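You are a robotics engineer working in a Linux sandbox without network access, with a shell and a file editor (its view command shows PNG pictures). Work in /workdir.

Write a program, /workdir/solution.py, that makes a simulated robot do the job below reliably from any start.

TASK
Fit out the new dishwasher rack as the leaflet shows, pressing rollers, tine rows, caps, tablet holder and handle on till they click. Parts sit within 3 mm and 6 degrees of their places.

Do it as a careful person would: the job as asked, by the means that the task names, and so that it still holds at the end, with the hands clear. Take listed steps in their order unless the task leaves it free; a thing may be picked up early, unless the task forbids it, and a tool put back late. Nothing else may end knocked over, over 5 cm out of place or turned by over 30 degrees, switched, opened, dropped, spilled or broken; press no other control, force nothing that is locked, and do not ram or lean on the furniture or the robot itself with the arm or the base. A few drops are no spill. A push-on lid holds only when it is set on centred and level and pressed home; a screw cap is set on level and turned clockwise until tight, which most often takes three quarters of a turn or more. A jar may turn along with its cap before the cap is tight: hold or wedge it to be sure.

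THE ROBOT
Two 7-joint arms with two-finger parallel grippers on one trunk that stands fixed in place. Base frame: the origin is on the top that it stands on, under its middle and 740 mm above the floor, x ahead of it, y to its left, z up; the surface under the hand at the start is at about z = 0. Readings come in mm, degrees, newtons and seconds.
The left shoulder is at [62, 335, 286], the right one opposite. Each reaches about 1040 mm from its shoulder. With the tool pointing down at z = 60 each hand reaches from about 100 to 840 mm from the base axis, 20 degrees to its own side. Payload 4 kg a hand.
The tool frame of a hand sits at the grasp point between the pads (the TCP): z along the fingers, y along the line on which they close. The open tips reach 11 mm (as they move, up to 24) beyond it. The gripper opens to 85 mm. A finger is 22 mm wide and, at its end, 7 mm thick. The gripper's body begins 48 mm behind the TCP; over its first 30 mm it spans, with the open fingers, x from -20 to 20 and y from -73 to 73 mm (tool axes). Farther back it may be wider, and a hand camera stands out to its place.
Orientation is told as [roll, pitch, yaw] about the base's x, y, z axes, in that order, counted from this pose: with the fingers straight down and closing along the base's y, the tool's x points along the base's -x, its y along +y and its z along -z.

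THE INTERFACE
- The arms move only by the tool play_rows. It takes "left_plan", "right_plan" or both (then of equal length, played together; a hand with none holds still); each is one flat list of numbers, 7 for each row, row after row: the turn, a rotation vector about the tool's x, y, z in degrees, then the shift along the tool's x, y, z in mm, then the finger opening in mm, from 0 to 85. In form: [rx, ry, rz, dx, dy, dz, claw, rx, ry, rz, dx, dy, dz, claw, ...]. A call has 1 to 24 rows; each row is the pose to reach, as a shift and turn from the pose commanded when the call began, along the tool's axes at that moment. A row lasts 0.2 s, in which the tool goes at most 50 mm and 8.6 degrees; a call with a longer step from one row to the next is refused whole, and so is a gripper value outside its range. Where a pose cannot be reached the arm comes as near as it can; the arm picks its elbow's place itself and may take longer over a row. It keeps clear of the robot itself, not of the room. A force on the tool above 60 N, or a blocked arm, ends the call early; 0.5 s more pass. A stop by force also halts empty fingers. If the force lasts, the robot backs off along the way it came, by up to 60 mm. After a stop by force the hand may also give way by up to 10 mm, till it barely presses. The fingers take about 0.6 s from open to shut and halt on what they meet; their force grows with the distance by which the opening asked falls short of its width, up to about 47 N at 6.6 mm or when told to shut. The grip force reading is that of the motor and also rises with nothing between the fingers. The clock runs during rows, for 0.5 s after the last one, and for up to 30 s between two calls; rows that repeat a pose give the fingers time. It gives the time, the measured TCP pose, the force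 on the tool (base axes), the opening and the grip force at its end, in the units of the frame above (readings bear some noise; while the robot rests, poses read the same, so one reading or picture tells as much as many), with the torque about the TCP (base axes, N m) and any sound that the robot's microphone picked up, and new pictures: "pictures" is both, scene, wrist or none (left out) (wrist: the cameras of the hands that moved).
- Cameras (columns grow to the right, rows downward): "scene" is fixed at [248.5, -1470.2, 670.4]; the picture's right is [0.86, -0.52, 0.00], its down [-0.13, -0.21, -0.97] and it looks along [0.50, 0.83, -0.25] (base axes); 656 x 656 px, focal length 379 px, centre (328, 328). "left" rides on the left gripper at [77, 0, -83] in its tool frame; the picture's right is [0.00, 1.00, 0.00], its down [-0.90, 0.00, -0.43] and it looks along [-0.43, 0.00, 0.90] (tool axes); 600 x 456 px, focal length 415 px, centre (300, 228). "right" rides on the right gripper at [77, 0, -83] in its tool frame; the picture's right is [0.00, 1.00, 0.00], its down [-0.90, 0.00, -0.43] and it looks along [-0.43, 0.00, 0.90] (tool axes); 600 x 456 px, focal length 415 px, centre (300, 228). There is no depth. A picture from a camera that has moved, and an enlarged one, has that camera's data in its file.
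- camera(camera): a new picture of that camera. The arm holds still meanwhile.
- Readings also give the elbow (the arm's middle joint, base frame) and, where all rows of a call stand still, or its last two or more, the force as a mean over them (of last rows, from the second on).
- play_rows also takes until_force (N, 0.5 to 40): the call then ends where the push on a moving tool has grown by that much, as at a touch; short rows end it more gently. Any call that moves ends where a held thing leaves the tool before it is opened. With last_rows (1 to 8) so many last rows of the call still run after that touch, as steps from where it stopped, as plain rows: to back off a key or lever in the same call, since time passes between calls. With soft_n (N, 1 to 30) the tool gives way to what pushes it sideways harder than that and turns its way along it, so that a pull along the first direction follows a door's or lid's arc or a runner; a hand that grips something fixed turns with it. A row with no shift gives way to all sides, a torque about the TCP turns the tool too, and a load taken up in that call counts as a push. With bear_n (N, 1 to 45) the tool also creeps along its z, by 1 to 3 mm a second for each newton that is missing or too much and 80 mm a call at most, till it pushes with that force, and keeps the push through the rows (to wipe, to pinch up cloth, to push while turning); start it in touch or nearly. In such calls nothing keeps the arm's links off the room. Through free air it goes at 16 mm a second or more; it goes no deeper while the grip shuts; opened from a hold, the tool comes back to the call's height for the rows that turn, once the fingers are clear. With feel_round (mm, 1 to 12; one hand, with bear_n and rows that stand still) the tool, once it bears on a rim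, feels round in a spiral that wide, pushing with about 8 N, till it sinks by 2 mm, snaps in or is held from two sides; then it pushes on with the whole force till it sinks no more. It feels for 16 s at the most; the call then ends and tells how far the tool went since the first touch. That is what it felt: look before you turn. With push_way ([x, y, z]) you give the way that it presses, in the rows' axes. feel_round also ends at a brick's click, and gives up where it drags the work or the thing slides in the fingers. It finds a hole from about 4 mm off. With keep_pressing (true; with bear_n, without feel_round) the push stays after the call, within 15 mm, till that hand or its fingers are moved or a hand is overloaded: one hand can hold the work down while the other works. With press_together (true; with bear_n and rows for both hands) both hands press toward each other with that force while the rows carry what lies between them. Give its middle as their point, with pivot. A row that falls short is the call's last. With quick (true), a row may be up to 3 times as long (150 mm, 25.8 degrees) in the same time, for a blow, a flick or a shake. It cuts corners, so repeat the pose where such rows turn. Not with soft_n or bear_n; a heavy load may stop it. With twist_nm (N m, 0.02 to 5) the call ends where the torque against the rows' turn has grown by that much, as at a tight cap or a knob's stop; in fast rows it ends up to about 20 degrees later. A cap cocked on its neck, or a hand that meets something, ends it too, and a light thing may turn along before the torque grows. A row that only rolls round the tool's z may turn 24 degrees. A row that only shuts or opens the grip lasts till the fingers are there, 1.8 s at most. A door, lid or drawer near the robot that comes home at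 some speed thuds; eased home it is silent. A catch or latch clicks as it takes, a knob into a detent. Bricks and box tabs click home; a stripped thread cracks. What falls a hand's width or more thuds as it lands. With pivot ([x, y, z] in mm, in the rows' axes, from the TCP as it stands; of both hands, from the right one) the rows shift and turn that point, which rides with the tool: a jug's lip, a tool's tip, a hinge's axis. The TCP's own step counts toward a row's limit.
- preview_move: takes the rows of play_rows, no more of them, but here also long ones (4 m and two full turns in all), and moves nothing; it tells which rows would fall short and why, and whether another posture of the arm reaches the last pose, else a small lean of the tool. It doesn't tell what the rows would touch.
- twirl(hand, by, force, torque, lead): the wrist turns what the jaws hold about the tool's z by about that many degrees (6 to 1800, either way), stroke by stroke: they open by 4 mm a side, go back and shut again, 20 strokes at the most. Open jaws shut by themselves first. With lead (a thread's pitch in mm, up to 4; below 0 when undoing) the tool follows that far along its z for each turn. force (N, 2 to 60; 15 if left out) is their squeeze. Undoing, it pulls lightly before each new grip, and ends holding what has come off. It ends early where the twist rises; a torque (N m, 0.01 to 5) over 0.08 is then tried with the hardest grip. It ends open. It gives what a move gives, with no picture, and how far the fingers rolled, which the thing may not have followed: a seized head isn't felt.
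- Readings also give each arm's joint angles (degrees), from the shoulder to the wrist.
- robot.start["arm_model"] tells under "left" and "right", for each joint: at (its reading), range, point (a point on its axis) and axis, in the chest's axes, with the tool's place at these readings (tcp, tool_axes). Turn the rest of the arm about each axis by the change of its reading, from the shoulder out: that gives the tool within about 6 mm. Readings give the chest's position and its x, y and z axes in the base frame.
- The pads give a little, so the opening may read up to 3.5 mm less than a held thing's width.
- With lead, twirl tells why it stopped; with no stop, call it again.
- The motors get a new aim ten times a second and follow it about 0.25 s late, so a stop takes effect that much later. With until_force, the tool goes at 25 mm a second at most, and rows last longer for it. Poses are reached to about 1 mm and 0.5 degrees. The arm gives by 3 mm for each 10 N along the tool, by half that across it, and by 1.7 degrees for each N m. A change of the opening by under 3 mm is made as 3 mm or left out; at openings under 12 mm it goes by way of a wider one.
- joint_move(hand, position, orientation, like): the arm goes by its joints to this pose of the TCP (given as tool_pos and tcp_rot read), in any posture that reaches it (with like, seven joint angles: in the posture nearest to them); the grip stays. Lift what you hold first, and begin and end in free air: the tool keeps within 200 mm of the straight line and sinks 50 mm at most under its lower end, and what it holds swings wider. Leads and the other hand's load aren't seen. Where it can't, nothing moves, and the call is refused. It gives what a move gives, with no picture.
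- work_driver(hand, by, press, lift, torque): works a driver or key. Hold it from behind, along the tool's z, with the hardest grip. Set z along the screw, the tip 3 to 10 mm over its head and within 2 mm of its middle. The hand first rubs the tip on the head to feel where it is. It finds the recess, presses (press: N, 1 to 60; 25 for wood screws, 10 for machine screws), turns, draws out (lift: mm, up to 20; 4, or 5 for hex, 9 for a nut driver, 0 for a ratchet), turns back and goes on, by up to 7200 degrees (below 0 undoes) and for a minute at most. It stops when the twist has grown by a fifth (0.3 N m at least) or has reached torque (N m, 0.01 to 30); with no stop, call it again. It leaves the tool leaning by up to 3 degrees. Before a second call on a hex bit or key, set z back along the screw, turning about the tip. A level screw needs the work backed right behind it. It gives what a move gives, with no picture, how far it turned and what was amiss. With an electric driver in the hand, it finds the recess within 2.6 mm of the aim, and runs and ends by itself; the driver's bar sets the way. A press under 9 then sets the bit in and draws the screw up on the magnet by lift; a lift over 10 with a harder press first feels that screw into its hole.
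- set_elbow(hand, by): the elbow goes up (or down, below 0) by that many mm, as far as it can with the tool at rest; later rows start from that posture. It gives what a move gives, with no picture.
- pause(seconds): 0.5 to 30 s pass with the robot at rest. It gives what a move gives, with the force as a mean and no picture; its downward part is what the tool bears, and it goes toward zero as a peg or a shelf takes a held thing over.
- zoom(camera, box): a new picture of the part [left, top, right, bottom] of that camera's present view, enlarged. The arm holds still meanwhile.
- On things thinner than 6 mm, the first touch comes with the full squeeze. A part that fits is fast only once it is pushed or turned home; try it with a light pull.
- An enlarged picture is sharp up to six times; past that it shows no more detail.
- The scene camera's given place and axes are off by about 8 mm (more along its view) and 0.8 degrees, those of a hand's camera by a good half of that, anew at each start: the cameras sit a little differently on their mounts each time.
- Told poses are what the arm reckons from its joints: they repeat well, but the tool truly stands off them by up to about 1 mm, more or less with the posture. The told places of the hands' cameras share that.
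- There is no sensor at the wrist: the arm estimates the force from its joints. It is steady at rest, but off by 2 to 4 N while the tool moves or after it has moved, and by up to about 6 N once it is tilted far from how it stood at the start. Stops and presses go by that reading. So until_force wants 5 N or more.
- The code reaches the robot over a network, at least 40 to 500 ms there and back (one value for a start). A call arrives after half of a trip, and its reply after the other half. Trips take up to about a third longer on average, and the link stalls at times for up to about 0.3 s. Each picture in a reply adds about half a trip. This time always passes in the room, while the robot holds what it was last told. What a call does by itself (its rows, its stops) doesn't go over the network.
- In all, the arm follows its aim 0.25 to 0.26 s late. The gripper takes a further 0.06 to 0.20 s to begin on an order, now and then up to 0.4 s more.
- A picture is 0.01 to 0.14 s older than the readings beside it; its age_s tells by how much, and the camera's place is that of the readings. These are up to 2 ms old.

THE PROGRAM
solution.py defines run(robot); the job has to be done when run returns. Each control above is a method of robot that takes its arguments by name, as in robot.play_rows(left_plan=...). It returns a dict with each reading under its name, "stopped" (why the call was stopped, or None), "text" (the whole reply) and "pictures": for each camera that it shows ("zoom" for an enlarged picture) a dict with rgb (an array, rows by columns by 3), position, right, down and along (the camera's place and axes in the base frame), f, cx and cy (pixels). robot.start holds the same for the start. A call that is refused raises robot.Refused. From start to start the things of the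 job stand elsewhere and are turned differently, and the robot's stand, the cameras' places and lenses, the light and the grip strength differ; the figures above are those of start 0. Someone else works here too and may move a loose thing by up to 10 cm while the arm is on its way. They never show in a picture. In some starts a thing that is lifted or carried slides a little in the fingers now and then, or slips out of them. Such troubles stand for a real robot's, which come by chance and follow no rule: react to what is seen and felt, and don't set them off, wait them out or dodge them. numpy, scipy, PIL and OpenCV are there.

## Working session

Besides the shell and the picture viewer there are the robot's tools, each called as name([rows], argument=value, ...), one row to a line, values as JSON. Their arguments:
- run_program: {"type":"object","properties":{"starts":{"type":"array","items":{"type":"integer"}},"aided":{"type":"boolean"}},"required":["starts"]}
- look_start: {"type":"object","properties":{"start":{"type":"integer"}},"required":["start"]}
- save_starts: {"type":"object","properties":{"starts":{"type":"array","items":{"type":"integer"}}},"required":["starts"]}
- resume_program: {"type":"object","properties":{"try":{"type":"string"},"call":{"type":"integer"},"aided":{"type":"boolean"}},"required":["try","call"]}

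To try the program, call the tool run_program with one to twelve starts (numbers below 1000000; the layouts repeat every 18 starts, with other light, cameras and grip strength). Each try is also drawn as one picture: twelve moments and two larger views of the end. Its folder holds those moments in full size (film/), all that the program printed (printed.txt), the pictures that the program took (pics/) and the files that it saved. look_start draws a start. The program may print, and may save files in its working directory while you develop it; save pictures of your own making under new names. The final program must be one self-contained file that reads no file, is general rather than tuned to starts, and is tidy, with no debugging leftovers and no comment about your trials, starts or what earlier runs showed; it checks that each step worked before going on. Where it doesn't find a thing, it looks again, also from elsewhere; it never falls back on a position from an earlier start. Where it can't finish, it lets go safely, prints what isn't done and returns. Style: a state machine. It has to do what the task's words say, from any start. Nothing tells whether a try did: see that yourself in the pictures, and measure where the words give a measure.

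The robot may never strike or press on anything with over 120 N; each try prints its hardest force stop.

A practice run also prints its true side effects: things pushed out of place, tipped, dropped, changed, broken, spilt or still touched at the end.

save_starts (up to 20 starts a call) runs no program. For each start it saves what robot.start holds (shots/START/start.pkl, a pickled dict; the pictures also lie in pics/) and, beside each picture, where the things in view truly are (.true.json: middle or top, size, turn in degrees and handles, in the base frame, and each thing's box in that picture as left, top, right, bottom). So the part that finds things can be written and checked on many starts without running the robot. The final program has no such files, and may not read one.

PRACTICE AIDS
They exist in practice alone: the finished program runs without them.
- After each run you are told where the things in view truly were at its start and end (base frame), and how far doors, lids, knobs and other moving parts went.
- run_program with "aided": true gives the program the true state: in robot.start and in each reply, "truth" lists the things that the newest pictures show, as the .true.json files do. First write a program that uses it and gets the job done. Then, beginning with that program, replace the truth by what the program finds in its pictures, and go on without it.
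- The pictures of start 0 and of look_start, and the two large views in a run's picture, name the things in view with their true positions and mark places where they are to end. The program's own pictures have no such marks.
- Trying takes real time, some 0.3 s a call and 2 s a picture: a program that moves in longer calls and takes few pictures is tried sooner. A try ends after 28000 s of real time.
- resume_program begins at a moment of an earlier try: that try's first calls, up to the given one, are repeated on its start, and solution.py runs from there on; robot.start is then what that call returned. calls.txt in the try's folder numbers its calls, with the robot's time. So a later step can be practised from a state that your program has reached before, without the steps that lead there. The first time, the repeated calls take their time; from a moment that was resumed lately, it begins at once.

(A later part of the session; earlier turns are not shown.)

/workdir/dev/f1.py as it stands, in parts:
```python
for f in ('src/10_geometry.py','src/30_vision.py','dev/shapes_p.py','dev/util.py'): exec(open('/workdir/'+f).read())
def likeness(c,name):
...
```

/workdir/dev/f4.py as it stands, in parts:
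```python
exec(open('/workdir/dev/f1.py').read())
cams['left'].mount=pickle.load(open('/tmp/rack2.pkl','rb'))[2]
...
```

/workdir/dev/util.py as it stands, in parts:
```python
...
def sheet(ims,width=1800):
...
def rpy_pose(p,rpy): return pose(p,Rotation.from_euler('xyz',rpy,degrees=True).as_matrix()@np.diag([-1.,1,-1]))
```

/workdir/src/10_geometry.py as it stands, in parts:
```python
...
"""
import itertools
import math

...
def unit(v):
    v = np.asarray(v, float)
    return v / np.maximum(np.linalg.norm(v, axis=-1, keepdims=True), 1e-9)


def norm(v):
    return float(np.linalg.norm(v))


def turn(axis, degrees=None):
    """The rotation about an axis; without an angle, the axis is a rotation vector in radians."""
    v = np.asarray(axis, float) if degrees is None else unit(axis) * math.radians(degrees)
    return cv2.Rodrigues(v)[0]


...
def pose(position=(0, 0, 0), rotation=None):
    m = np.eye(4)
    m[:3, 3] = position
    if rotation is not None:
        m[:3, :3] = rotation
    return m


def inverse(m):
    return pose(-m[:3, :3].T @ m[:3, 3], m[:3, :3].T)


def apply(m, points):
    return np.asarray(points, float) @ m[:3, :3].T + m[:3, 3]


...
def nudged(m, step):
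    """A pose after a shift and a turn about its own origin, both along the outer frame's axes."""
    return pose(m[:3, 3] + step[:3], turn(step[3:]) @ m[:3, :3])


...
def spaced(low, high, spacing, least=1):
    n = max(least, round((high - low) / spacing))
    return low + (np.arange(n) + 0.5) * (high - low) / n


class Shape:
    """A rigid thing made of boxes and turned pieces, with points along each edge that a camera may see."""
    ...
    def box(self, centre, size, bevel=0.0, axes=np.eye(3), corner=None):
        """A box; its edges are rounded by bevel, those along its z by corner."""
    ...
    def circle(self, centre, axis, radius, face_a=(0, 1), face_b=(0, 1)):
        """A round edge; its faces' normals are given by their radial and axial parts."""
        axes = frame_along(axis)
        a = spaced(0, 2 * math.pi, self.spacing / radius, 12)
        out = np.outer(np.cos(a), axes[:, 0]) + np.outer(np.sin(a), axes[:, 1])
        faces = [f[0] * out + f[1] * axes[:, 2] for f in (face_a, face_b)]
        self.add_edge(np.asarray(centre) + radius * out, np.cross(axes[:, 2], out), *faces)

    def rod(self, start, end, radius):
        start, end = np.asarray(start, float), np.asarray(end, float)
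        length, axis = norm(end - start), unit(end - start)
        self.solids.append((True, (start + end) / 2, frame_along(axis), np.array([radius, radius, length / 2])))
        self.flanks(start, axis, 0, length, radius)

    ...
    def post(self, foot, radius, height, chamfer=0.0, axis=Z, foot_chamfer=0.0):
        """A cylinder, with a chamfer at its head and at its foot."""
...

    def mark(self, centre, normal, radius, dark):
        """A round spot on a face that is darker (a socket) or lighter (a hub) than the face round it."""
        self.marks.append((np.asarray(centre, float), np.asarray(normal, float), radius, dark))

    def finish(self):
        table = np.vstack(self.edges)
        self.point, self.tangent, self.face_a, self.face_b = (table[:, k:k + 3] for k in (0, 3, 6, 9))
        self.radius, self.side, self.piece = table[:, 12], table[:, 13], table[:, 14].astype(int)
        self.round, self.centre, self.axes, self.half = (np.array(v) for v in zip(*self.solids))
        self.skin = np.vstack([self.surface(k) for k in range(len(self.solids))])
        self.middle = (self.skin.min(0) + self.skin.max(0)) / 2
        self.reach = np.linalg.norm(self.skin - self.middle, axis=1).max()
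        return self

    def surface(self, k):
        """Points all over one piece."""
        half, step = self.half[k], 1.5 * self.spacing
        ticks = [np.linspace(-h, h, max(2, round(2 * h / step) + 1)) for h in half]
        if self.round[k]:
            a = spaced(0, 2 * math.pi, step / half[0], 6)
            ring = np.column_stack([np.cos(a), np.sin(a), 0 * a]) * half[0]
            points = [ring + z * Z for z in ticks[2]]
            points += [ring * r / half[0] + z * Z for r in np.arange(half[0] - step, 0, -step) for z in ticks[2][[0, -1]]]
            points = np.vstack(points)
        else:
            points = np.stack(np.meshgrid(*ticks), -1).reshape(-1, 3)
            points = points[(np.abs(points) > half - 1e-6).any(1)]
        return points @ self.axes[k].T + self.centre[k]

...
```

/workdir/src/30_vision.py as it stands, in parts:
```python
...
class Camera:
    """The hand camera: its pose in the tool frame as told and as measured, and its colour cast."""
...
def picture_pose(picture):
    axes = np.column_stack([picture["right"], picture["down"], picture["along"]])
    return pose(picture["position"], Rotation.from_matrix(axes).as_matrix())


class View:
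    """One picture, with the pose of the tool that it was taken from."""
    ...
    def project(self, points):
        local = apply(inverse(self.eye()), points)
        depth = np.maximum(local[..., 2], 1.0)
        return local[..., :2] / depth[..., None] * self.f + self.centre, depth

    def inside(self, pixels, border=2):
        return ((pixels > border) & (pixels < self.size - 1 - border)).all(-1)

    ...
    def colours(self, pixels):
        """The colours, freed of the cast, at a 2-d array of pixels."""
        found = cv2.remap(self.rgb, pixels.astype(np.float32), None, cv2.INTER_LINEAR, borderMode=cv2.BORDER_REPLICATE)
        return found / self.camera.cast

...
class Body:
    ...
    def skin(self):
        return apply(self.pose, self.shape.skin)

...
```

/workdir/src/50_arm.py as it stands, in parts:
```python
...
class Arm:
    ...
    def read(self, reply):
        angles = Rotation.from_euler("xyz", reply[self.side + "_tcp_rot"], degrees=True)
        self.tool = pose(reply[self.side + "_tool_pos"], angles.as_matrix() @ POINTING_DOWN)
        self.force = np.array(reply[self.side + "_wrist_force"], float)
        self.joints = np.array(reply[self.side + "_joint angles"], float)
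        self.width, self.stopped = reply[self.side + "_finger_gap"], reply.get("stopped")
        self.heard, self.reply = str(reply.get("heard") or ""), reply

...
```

View /tmp/s.png

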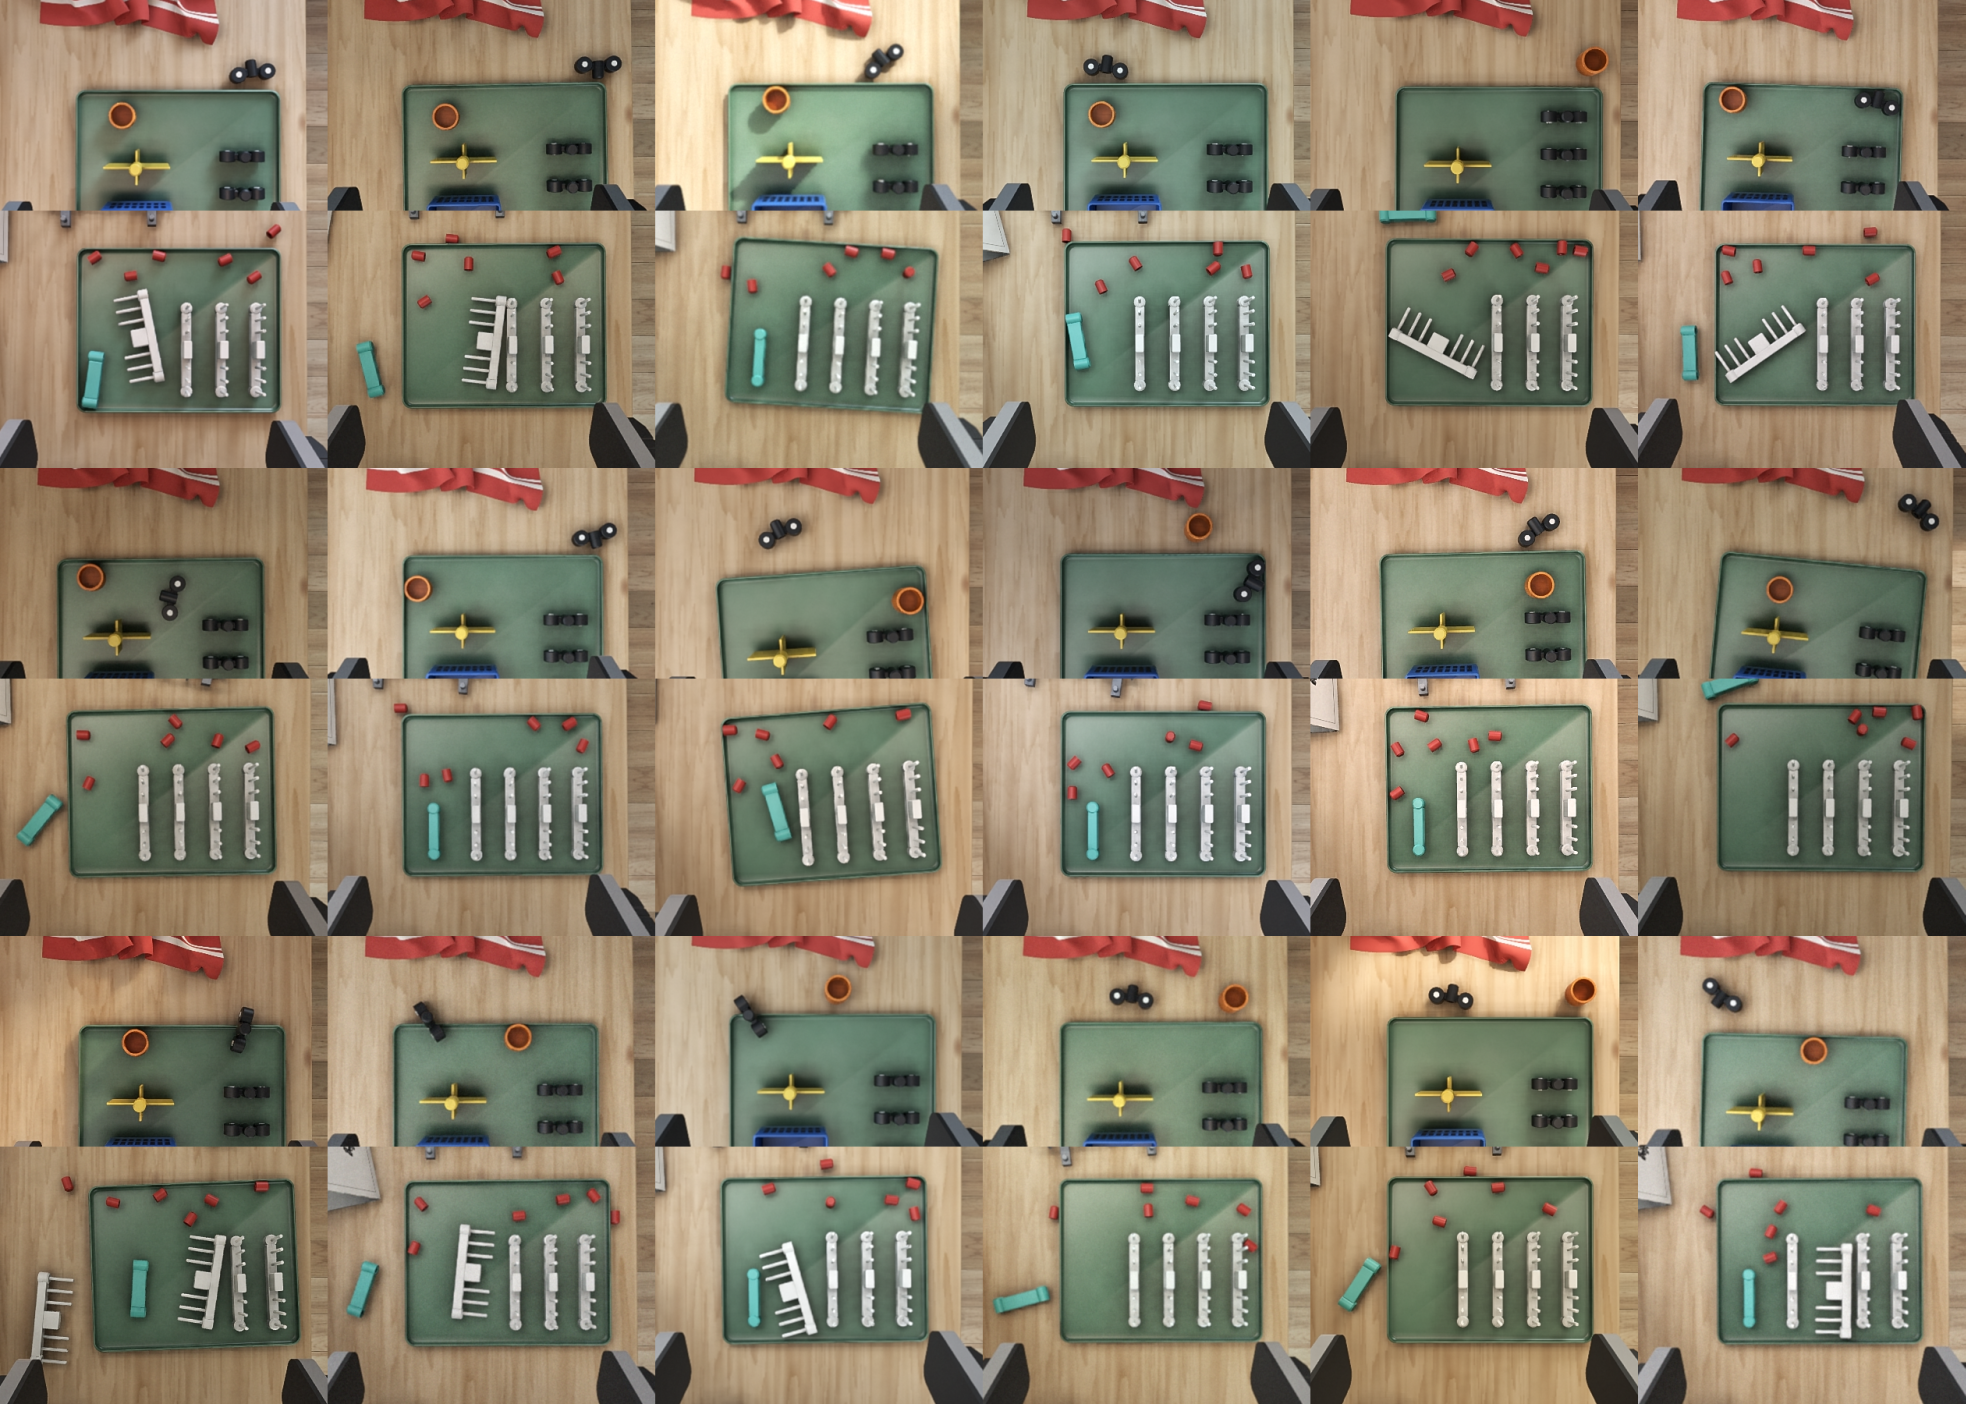

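```bash
cd /workdir && cat > src/20_models.py <<'EOF'


# ---------------------------------------------------------------- what the things look like

ROLLER_PEGS = [(x, y, 10) for x in (-152, 152) for y in (-66, 66)]
ROW_PLACES = [(-45, y, 10) for y in (-66, -22, 22, 66)]
PRONG_TOPS = [(-122 + 34 * k, 104, 88) for k in range(6)]
CUP_PEG, POCKET, HANDLE_PLACE = (92, -62, 10), (92, 36, 10), (0, -105, 52)
TRAY_SIZE, TRAY_FLOOR, TRAY_RIM, TRAY_WALL = np.array([248.0, 310.0]), 4.0, 12.0, 5.0


def rack_shape():
    s = Shape("grey", 4.0)
    for x in (-107, 17):
        s.box((x, 0, 4.9), (13.7, 208, 9.8))
        for _, y, z in ROW_PLACES:
            s.post((x, y, z), 4, 9, 1)
    for x, y, z in ROLLER_PEGS:
        inner, outer = (126, 160) if x > 0 else (-113.8, -160)
        s.box(((inner + outer) / 2, y, 5), (abs(outer - inner), 14, 10))
        s.post((x, y, z), 4, 10, 1)
    s.box((93, 0, 5), (66, 208, 10))
    s.post(CUP_PEG, 5, 8, 1)
    s.box((0, -105, 48), (90, 14, 8))
    for side in (-1, 1):
        s.box((POCKET[0] + side * 30.85, POCKET[1], 14), (3.2, 108.4, 8))
        s.box((POCKET[0], POCKET[1] + side * 52.6, 14), (58.5, 3.2, 8))
        s.post(np.add(HANDLE_PLACE, side * 34 * X), 4, 9, 1)
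        s.rod((-126, side * 104, 48), (126, side * 104, 48), 2.1)
        s.rod((side * 132, -98, 48), (side * 132, 98, 48), 2.1)
    for x, y, z in PRONG_TOPS:
        s.post((x, y, 48), 3, z - 48, 0.8)
    for y in (-88, -44, 0, 44, 88):
        s.rod((-122, y, 5.6), (60, y, 5.6), 1.7)
    for x in (-77.6, -44.6, -11.6, 45.2):
        s.rod((x, -96, 5.6), (x, 96, 5.6), 1.7)
    return s.finish()


def tray_shape():
    s = Shape("green", 8.0)
    s.box((0, 0, TRAY_RIM / 2), (*TRAY_SIZE, TRAY_RIM), 2, corner=10)
    return s.finish()


def roller_shape():
    s = Shape("black", 1.5)
    s.post((0, 0, 7), 8.5, 26, 2)
    for side in (-1, 1):
        s.post((-7, side * 22, 12), 12, 14, 0.8, X, 0.8)
        s.box((0, side * 10, 13.5), (7, 6, 9))
    return s.finish()


def row_shape():
    s = Shape("white", 2.0)
    s.box((0, 0, 6.5), (112, 14, 13), 0.8)
    s.box((0, 0, 23.25), (26, 12, 24.5), 1.2)
    for side in (-1, 1):
        s.post((side * 62, 0, 0), 8.5, 15, 2)
        s.mark((side * 62, 0, 0), -Z, 5.0)
        for x, z in ((26, 13), (44, 13), (62, 14.9)):
            s.post((side * x, 0, z), 2.25, 52 - z, 0.7)
    return s.finish()


def cap_shape():
    s = Shape("red", 1.5)
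    s.post((0, 0, 0), 7, 19, 2)
    s.mark((0, 0, 0), -Z, 4.0)
    return s.finish()


def cup_shape():
    s = Shape("orange", 2.0)
    s.post((0, 0, 0), 19, 27.7)
    s.circle((0, 0, 27.7), Z, 15.6)
    s.mark((0, 0, 27.7), Z, 15.6)
    return s.finish()


def basket_shape():
    s = Shape("blue", 3.0)
    s.box((0, 0, 31), (56, 100, 62), 0.8, corner=4)
    s.mark((0, 0, 62), Z, 25.0)
    return s.finish()


def divider_shape():
    s = Shape("yellow", 3.0)
    s.box((0, 0, 27.5), (3, 91, 55), 0.5)
    s.box((0, 0, 27.5), (47, 3, 55), 0.5)
    s.post((0, 0, 53), 8, 29, 2)
    return s.finish()


def handle_shape():
    s = Shape("teal", 2.0)
    s.box((0, 0, 10), (56, 12, 20), 1.2)
    for side in (-1, 1):
        s.post((side * 34, 0, 0), 8.5, 22, 2)
        s.mark((side * 34, 0, 0), -Z, 5.0)
    return s.finish()
EOF
python3 - <<'EOF'
import re
s=open('/workdir/src/10_geometry.py').read()
s=s.replace('''    def mark(self, centre, normal, radius, dark):
        """A round spot on a face that is darker (a socket) or lighter (a hub) than the face round it."""
        self.marks.append((np.asarray(centre, float), np.asarray(normal, float), radius, dark))''','''    def mark(self, centre, normal, radius):
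        """A hole in a face, which looks darker than the face round it."""
        self.marks.append((np.asarray(centre, float), np.asarray(normal, float), radius))''')
open('/workdir/src/10_geometry.py','w').write(s)
EOF
cat > dev/c1.py <<'EOF'
for f in ('src/10_geometry.py','src/20_models.py','src/30_vision.py','dev/util.py'): exec(open('/workdir/'+f).read())
SH={'wire rack frame':rack_shape(),'cutlery holder':basket_shape(),'cutlery divider':divider_shape(),'tine row':row_shape(),'rack handle':handle_shape(),'roller clip':roller_shape(),'prong cap':cap_shape(),'tablet holder':cup_shape()}
def truths(P):
    T={}
    for p in P:
        for t in p['truth']:
            if not any(n==t['name'] and norm(np.subtract(c,t['centre']))<6 for n,c in T): T[t['name'],tuple(t['centre'])]=t
    return list(T.values())
if __name__=='__main__':
  D={}
  for s in range(18):
    m,P=pickle.load(open(f'data/survey{s}.pkl','rb')); cam=Camera(m); V=[View(p,cam) for p in P]; T=truths(P)
    from collections import Counter
    wood=np.median(np.vstack([v.rgb[:300,150:450].reshape(-1,3)[::7] for v in V[:4]]),0)
    allp=np.vstack([v.rgb.reshape(-1,3)[::7] for v in V[:4]]); l=np.log(allp+8); w=allp[(l[:,0]-l[:,2]>.2)&(l[:,0]-l[:,1]<.4)&(l[:,0]-l[:,1]>.05)]
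    wood=np.median(w,0)
    print(s,len(T),[ (t['name'],t['size'],t['centre'],t['yaw']) for t in T if t['name'] not in SH][:2],wood,np.log(wood[0]/wood[1]).round(2),np.log(wood[1]/wood[2]).round(2))
EOF
python3 dev/c1.py
```

```text
0 16 [] [169.04 144.32 120.95] 0.16 0.18
1 18 [] [157.93 135.08 105.76] 0.16 0.24
2 18 [] [179.71 158.5  125.79] 0.13 0.23
3 17 [] [173.43 157.19 128.91] 0.1 0.2
4 16 [] [169.06 142.1  110.88] 0.17 0.25
5 16 [] [172.44 146.79 119.69] 0.16 0.2
6 16 [] [156.11 130.38  99.69] 0.18 0.27
7 18 [] [165.48 143.23 116.36] 0.14 0.21
8 16 [] [183.22 155.24 122.81] 0.17 0.23
9 16 [] [174.89 152.83 128.43] 0.13 0.17
10 17 [] [191.4  160.82 128.18] 0.17 0.23
11 17 [] [158.66 135.16 105.24] 0.16 0.25
12 16 [] [147.71 121.15  91.41] 0.2 0.28
13 16 [] [166.23 142.88 114.87] 0.15 0.22
14 17 [] [180.65 159.66 130.6 ] 0.12 0.2
15 17 [] [187.28 165.01 130.01] 0.13 0.24
16 17 [] [175.5  144.32 104.44] 0.2 0.32
17 19 [] [187.35 162.03 131.24] 0.15 0.21
```

```bash
cd /workdir && cat > dev/c2.py <<'EOF'
__name__='x'
exec(open('/workdir/dev/c1.py').read())
D={}
for s in range(18):
    m,P=pickle.load(open(f'data/survey{s}.pkl','rb')); cam=Camera(m); V=[View(p,cam) for p in P]; T=truths(P)
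    allp=np.vstack([v.rgb.reshape(-1,3)[::7] for v in V[:4]]); l=np.log(allp+8); w=allp[(l[:,0]-l[:,2]>.2)&(l[:,0]-l[:,1]<.4)&(l[:,0]-l[:,1]>.05)]
    cast=np.median(w,0)/[172,147,118]; cast/=cast.mean()
    def add(k,v,pts,rad=0):
        px,_=v.project(np.atleast_2d(pts)); px=px[v.inside(px,5)&((px[:,1]<310)|(abs(px[:,0]-300)<140))]
        if len(px): D.setdefault(k,[]).append(v.colours(px[None])[0]/cast)
    for t in T:
        c=np.array(t['centre'],float); R=turn(Z,t['yaw']); n=t['name']; rng=np.random.default_rng(0)
        for v in V:
            if n=='prong cap': add('red',v,c+rng.uniform(-2,2,(5,3))) if v in V[2:4] else 0
            if n=='rack handle' and v in V[2:4]: add('teal',v,c+rng.uniform(-1,1,(20,3))*[30,2,2]@R.T)
            if n=='tine row' and t['tilt']==0 and v in V[2:4]: add('white',v,c-[0,0,19]+rng.uniform(-1,1,(20,3))*[60,2,2]@R.T)
            if n=='roller clip' and t['tilt']==0 and v in V[:2]: add('black',v,c+rng.uniform(-1,1,(20,3))*[2,25,2]@R.T)
            if n=='tablet holder' and v in V[:2]: add('orange',v,c+rng.uniform(-1,1,(60,3))*[12,12,8])
            if n=='cutlery divider' and v in V[:2]: add('yellow',v,c+[0,0,20]+rng.uniform(-1,1,(20,3))*[3,3,15])
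            if n=='cutlery holder' and v in V[:2]: add('blue',v,c+rng.uniform(-1,1,(40,3))*[24,45,25]@R.T)
            if n=='wire rack frame':
                add('grey',v,c*[1,1,0]+(rng.uniform(-1,1,(20,3))*[25,90,0]+[92,0,10])@R.T)
                add('grey',v,c*[1,1,0]+(rng.uniform(-1,1,(10,3))*[2,90,0]+[17,0,10])@R.T)
                add('wood',v,c*[1,1,0]+(rng.uniform(-1,1,(20,3))*[100,20,0]+[0,-150,0])@R.T) if abs(t['yaw']-45)<10 else 0
            if n=='cutlery divider' and v in V[:2]: add('green',v,c*[1,1,0]+(rng.uniform(-1,1,(30,3))*[80,15,0]+[0,-85,4])@R.T)
            if n=='cutlery divider' and v in V[:2]: add('wood',v,c*[1,1,0]+(rng.uniform(-1,1,(30,3))*[150,30,0]+[120,150,4])@R.T)
im=np.zeros((800,1800,3),np.uint8)
col=dict(red=(0,0,255),teal=(200,200,0),white=(255,255,255),black=(120,60,120),orange=(0,128,255),yellow=(0,255,255),blue=(255,80,0),grey=(150,150,150),wood=(100,150,200),green=(0,160,0))
for k in ['wood','green','grey','black','white','red','teal','orange','yellow','blue']:
    c=np.vstack(D[k]); l=np.log(c+8); a,b,L=l[:,0]-l[:,1],l[:,1]-l[:,2],c.mean(1)
    print(k.ljust(7),len(c),'r-g',np.percentile(a,[2,10,50,90,98]),'g-b',np.percentile(b,[2,10,50,90,98]),'L',np.percentile(L,[2,10,50,90,98]).round())
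    for x,y,z in zip(a,b,L):
        cv2.circle(im,(int(400+x*380),int(450-y*330)),1,col[k],-1); cv2.circle(im,(int(1300+x*380),int(780-z*3)),1,col[k],-1)
cv2.imwrite('/tmp/s.png',im)
EOF
python3 dev/c2.py
```

```text
wood    1687 r-g [0.1  0.11 0.13 0.17 0.86] g-b [0.06 0.15 0.19 0.22 0.24] L [ 97. 141. 169. 193. 215.]
green   1071 r-g [-0.26 -0.25 -0.19 -0.11 -0.06] g-b [0.09 0.12 0.16 0.18 0.19] L [ 75.  89. 112. 134. 159.]
grey    2767 r-g [-0.04 -0.02 -0.01  0.02  0.07] g-b [-0.07 -0.05 -0.04 -0.01  0.05] L [ 82. 110. 147. 176. 191.]
black   2188 r-g [-0.23 -0.15 -0.03  0.02  0.04] g-b [-0.08 -0.06 -0.02  0.09  0.15] L [13. 20. 41. 65. 79.]
white   2197 r-g [-0.13 -0.04  0.    0.02  0.03] g-b [-0.01  0.    0.02  0.06  0.15] L [ 68.  91. 176. 221. 244.]
red     839 r-g [-0.07  0.39  0.84  0.98  1.03] g-b [0.01 0.04 0.08 0.15 0.18] L [ 48.  64.  93. 119. 131.]
teal    572 r-g [-0.7  -0.64 -0.55 -0.46 -0.41] g-b [0.02 0.03 0.04 0.06 0.1 ] L [ 61. 112. 146. 174. 183.]
orange  161 r-g [0.34 0.41 0.53 0.65 0.68] g-b [0.28 0.29 0.43 0.62 0.71] L [ 60.  67.  88. 139. 157.]
yellow  720 r-g [0.03 0.08 0.12 0.16 0.19] g-b [0.47 0.59 0.72 0.93 0.98] L [ 73. 106. 162. 195. 207.]
blue    1440 r-g [-0.69 -0.62 -0.23 -0.11 -0.06] g-b [-0.88 -0.75 -0.47 -0.34 -0.27] L [ 11.  24.  63.  93. 119.]
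```

View /tmp/s.png

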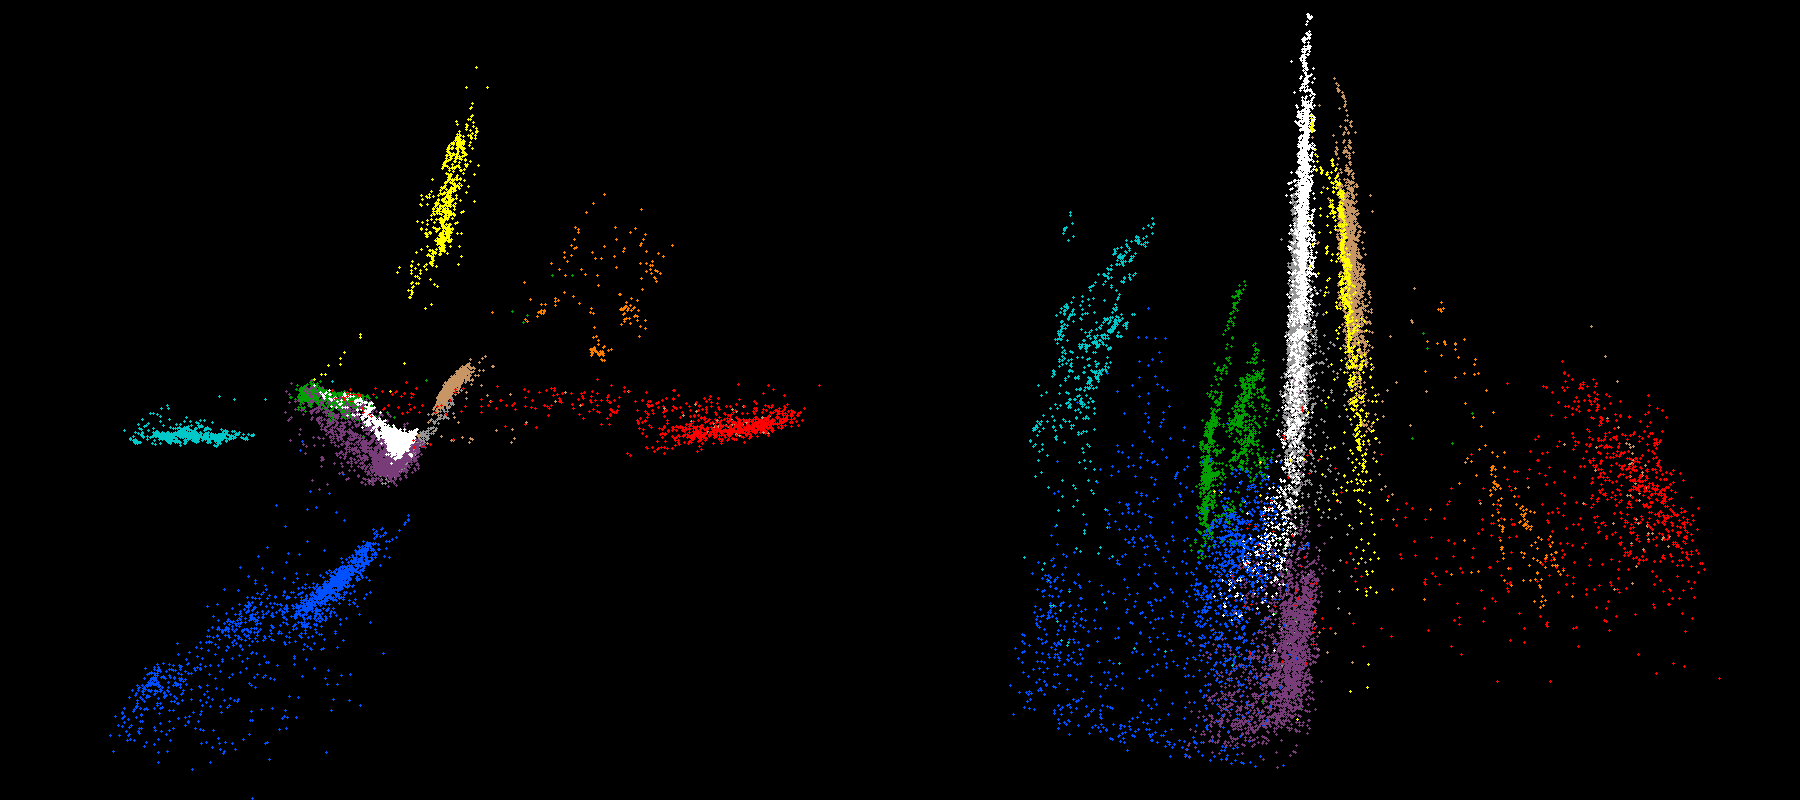

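```bash
cd /workdir && python3 -c "
import cv2,numpy as np
exec(open('dev/util.py').read())
A=[cv2.imread('runs/003_start0/scenez.png'),cv2.resize(cv2.imread('runs/008_start0/v11.png'),(600,456)),cv2.resize(cv2.imread('runs/011_start0/film/'+sorted(__import__('os').listdir('runs/011_start0/film'))[6]),(600,456))]
cv2.imwrite('/tmp/s.png',sheet(A,1900))
"; ls runs/011_start0/film; grep -h -o '"name": "[^"]*leaflet[^}]*' shots/*/pics/*.true.json | head -8;  grep -h -o '"name": "[^"]*"' shots/*/pics/*.true.json | sort | uniq -c
```

```text
00_0s.png
01_0s.png
02_9s.png
03_9s.png
04_16s.png
05_16s.png
06_24s.png
07_24s.png
08_33s.png
09_33s.png
10_38s.png
11_38s.png
     54 "name": "cutlery divider"
     54 "name": "cutlery holder"
    216 "name": "prong cap"
     54 "name": "rack handle"
    213 "name": "roller clip"
      3 "name": "tablet holder"
    216 "name": "tine row"
     54 "name": "wire rack frame"
```

View /tmp/s.png

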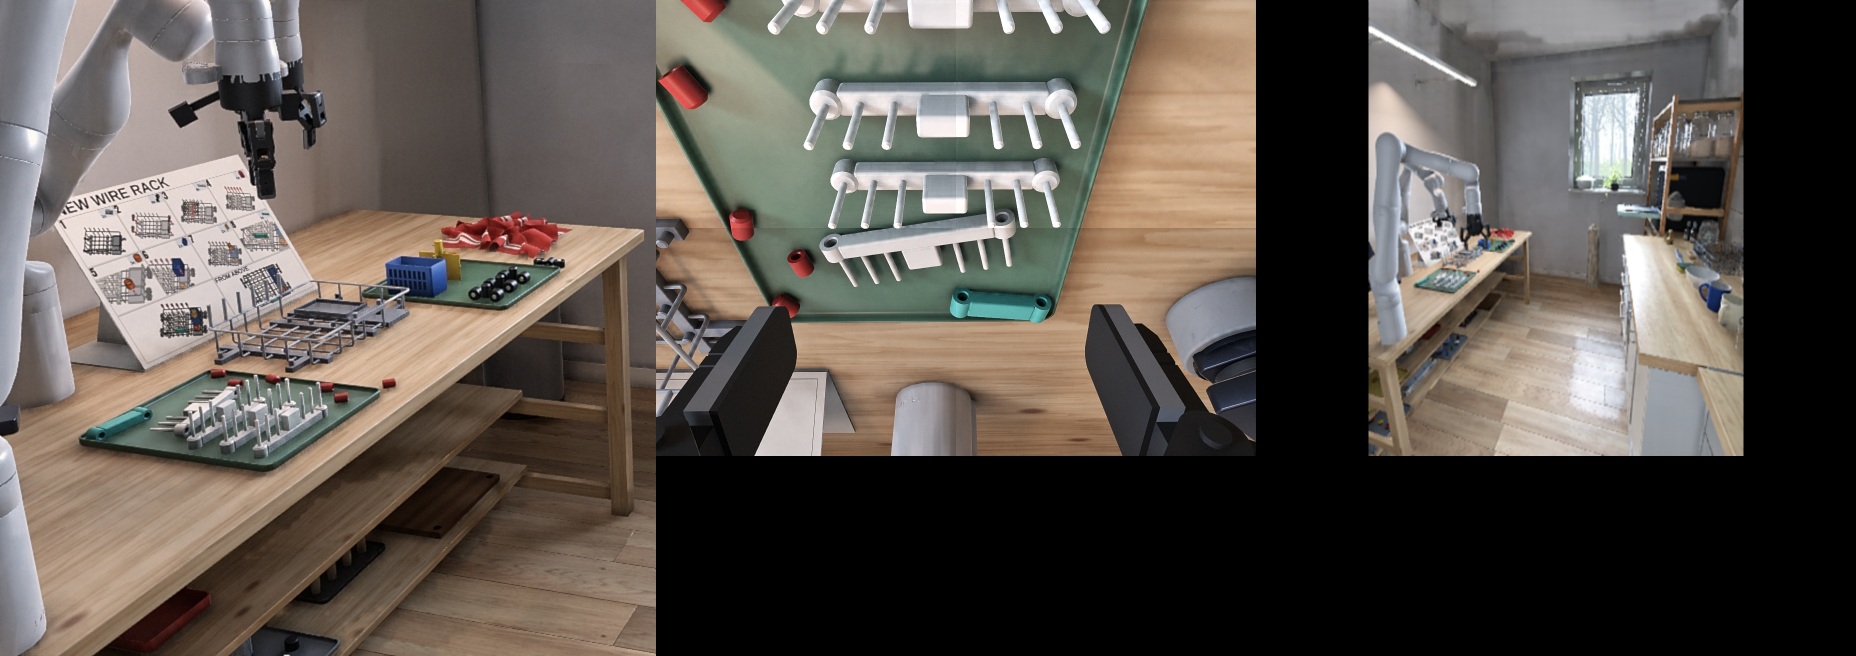

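```bash
cd /workdir && cat >> src/20_models.py <<'EOF'


PAD_WIDTH, PAD_LENGTH, PAD_THICKNESS = 22.0, 37.5, 7.3


def finger_tip(gap):
    """How far the fingers reach beyond the TCP: they swing forward as they close."""
    return math.sqrt(57.5 ** 2 - (gap / 2 - 5.6) ** 2) - 34.0


@functools.cache
def gripper_shape(gap):
    """The gripper in the tool frame: the pads first, then the fingers' links, the body and the camera."""
    s = Shape("black", 2.0)
    tip, inside = finger_tip(gap), gap / 2

    def link(side, start, end, width, thickness):
        start, end = np.array([0, side * start[0], start[1]]), np.array([0, side * end[0], end[1]])
        along = unit(end - start)
        s.box((start + end) / 2, (width, thickness, norm(end - start)), axes=np.column_stack([X, np.cross(along, X), along]))

    for side in (-1, 1):
        s.box((0, side * (inside + PAD_THICKNESS / 2), tip - PAD_LENGTH / 2), (PAD_WIDTH, PAD_THICKNESS, PAD_LENGTH))
    for side in (-1, 1):
        link(side, (inside + 5.5, tip - 6), (inside + 9, tip - 18), 14, 5)
        link(side, (inside + 9, tip - 17), (inside + 9, tip - 40), 14, 8)
        link(side, (inside + 1, tip - 45), (inside + 31, tip - 47), 28, 16)
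        link(side, (inside + 24, tip - 45), (58, -80 - 0.1 * gap), 28, 14)
        link(side, (inside + 7, tip - 42), (13, -82), 39, 14)
    s.box((0, 0, -76), (40, 60, 58))
    s.box((0, 0, -92), (76, 128, 30))
    s.box((83, 0, -95), (34, 34, 36))
    s.box((-2, 0, -100), (130, 34, 44))
    s.box((55, 0, -148), (46, 60, 24))
    s.rod((0, 0, -100), (0, 0, -300), 46)
    return s.finish()
EOF
python3 - <<'EOF'
s=open('/workdir/src/10_geometry.py').read()
s=s.replace('import itertools\n','import functools\nimport itertools\n')
s=s.replace('''        self.middle = (self.skin.min(0)''','''        self.corners = np.array([self.hull(k) for k in range(len(self.solids))])
        self.middle = (self.skin.min(0)''')
s=s.replace('''    def surface(self, k):''','''    def hull(self, k):
        """Thirty-two points that span one piece."""
        a = spaced(0, 2 * math.pi, math.pi / 8)
        ring = np.column_stack([np.cos(a), np.sin(a)])
        ring = ring if self.round[k] else np.sign(ring)
        points = np.vstack([np.column_stack([ring, np.full(16, z)]) for z in (-1, 1)])
        return (points * self.half[k]) @ self.axes[k].T + self.centre[k]

    def surface(self, k):''')
open('/workdir/src/10_geometry.py','w').write(s)
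EOF
cat > dev/g1.py <<'EOF'
for f in ('src/10_geometry.py','src/20_models.py','src/30_vision.py','dev/util.py'): exec(open('/workdir/'+f).read())
st=pickle.load(open('/workdir/shots/0/start.pkl','rb'))
cams={h:Camera(inverse(rpy_pose(st[h+'_tool_pos'],st[h+'_tcp_rot']))@picture_pose(st['pictures'][h])) for h in ('left','right')}
cams['left'].mount=nudged(cams['left'].told,np.r_[2.24,1.42,1.16,np.radians([-.08,.32,-.34])])
cams['right'].mount=nudged(cams['right'].told,np.r_[1.28,2.79,-1.22,np.radians([-.53,.09,0])])
ims=[]
def ov(v,T,g):
    im=np.clip(v.rgb*1.5,0,255).astype(np.uint8)[...,::-1].copy(); s=gripper_shape(g)
    for c in s.corners[:12] if v.camera is cams['left'] else s.corners:
        px,d=v.project(apply(T,c))
        if d.min()>5: cv2.polylines(im,[cv2.convexHull((px*16).astype(np.int32))],True,(0,255,0),1,cv2.LINE_AA,4)
    return im
for yaw in (-90,-180):
  for g in (85,40,20):
    v=View(pickle.load(open(f'runs/009_start0/r{yaw}_{g}.pkl','rb')),cams['right']); ims.append(ov(v,pose((480,250,170),turn(Z,yaw)@np.diag([-1.,1,-1])),g))
for g in (85,40,20):
    v=View(pickle.load(open(f'runs/009_start0/l{g}.pkl','rb')),cams['left']); ims.append(ov(v,v.tool,g))
cv2.imwrite('/tmp/s.png',sheet(ims,1800))
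EOF
python3 dev/g1.py
```

```text
(no output)
```

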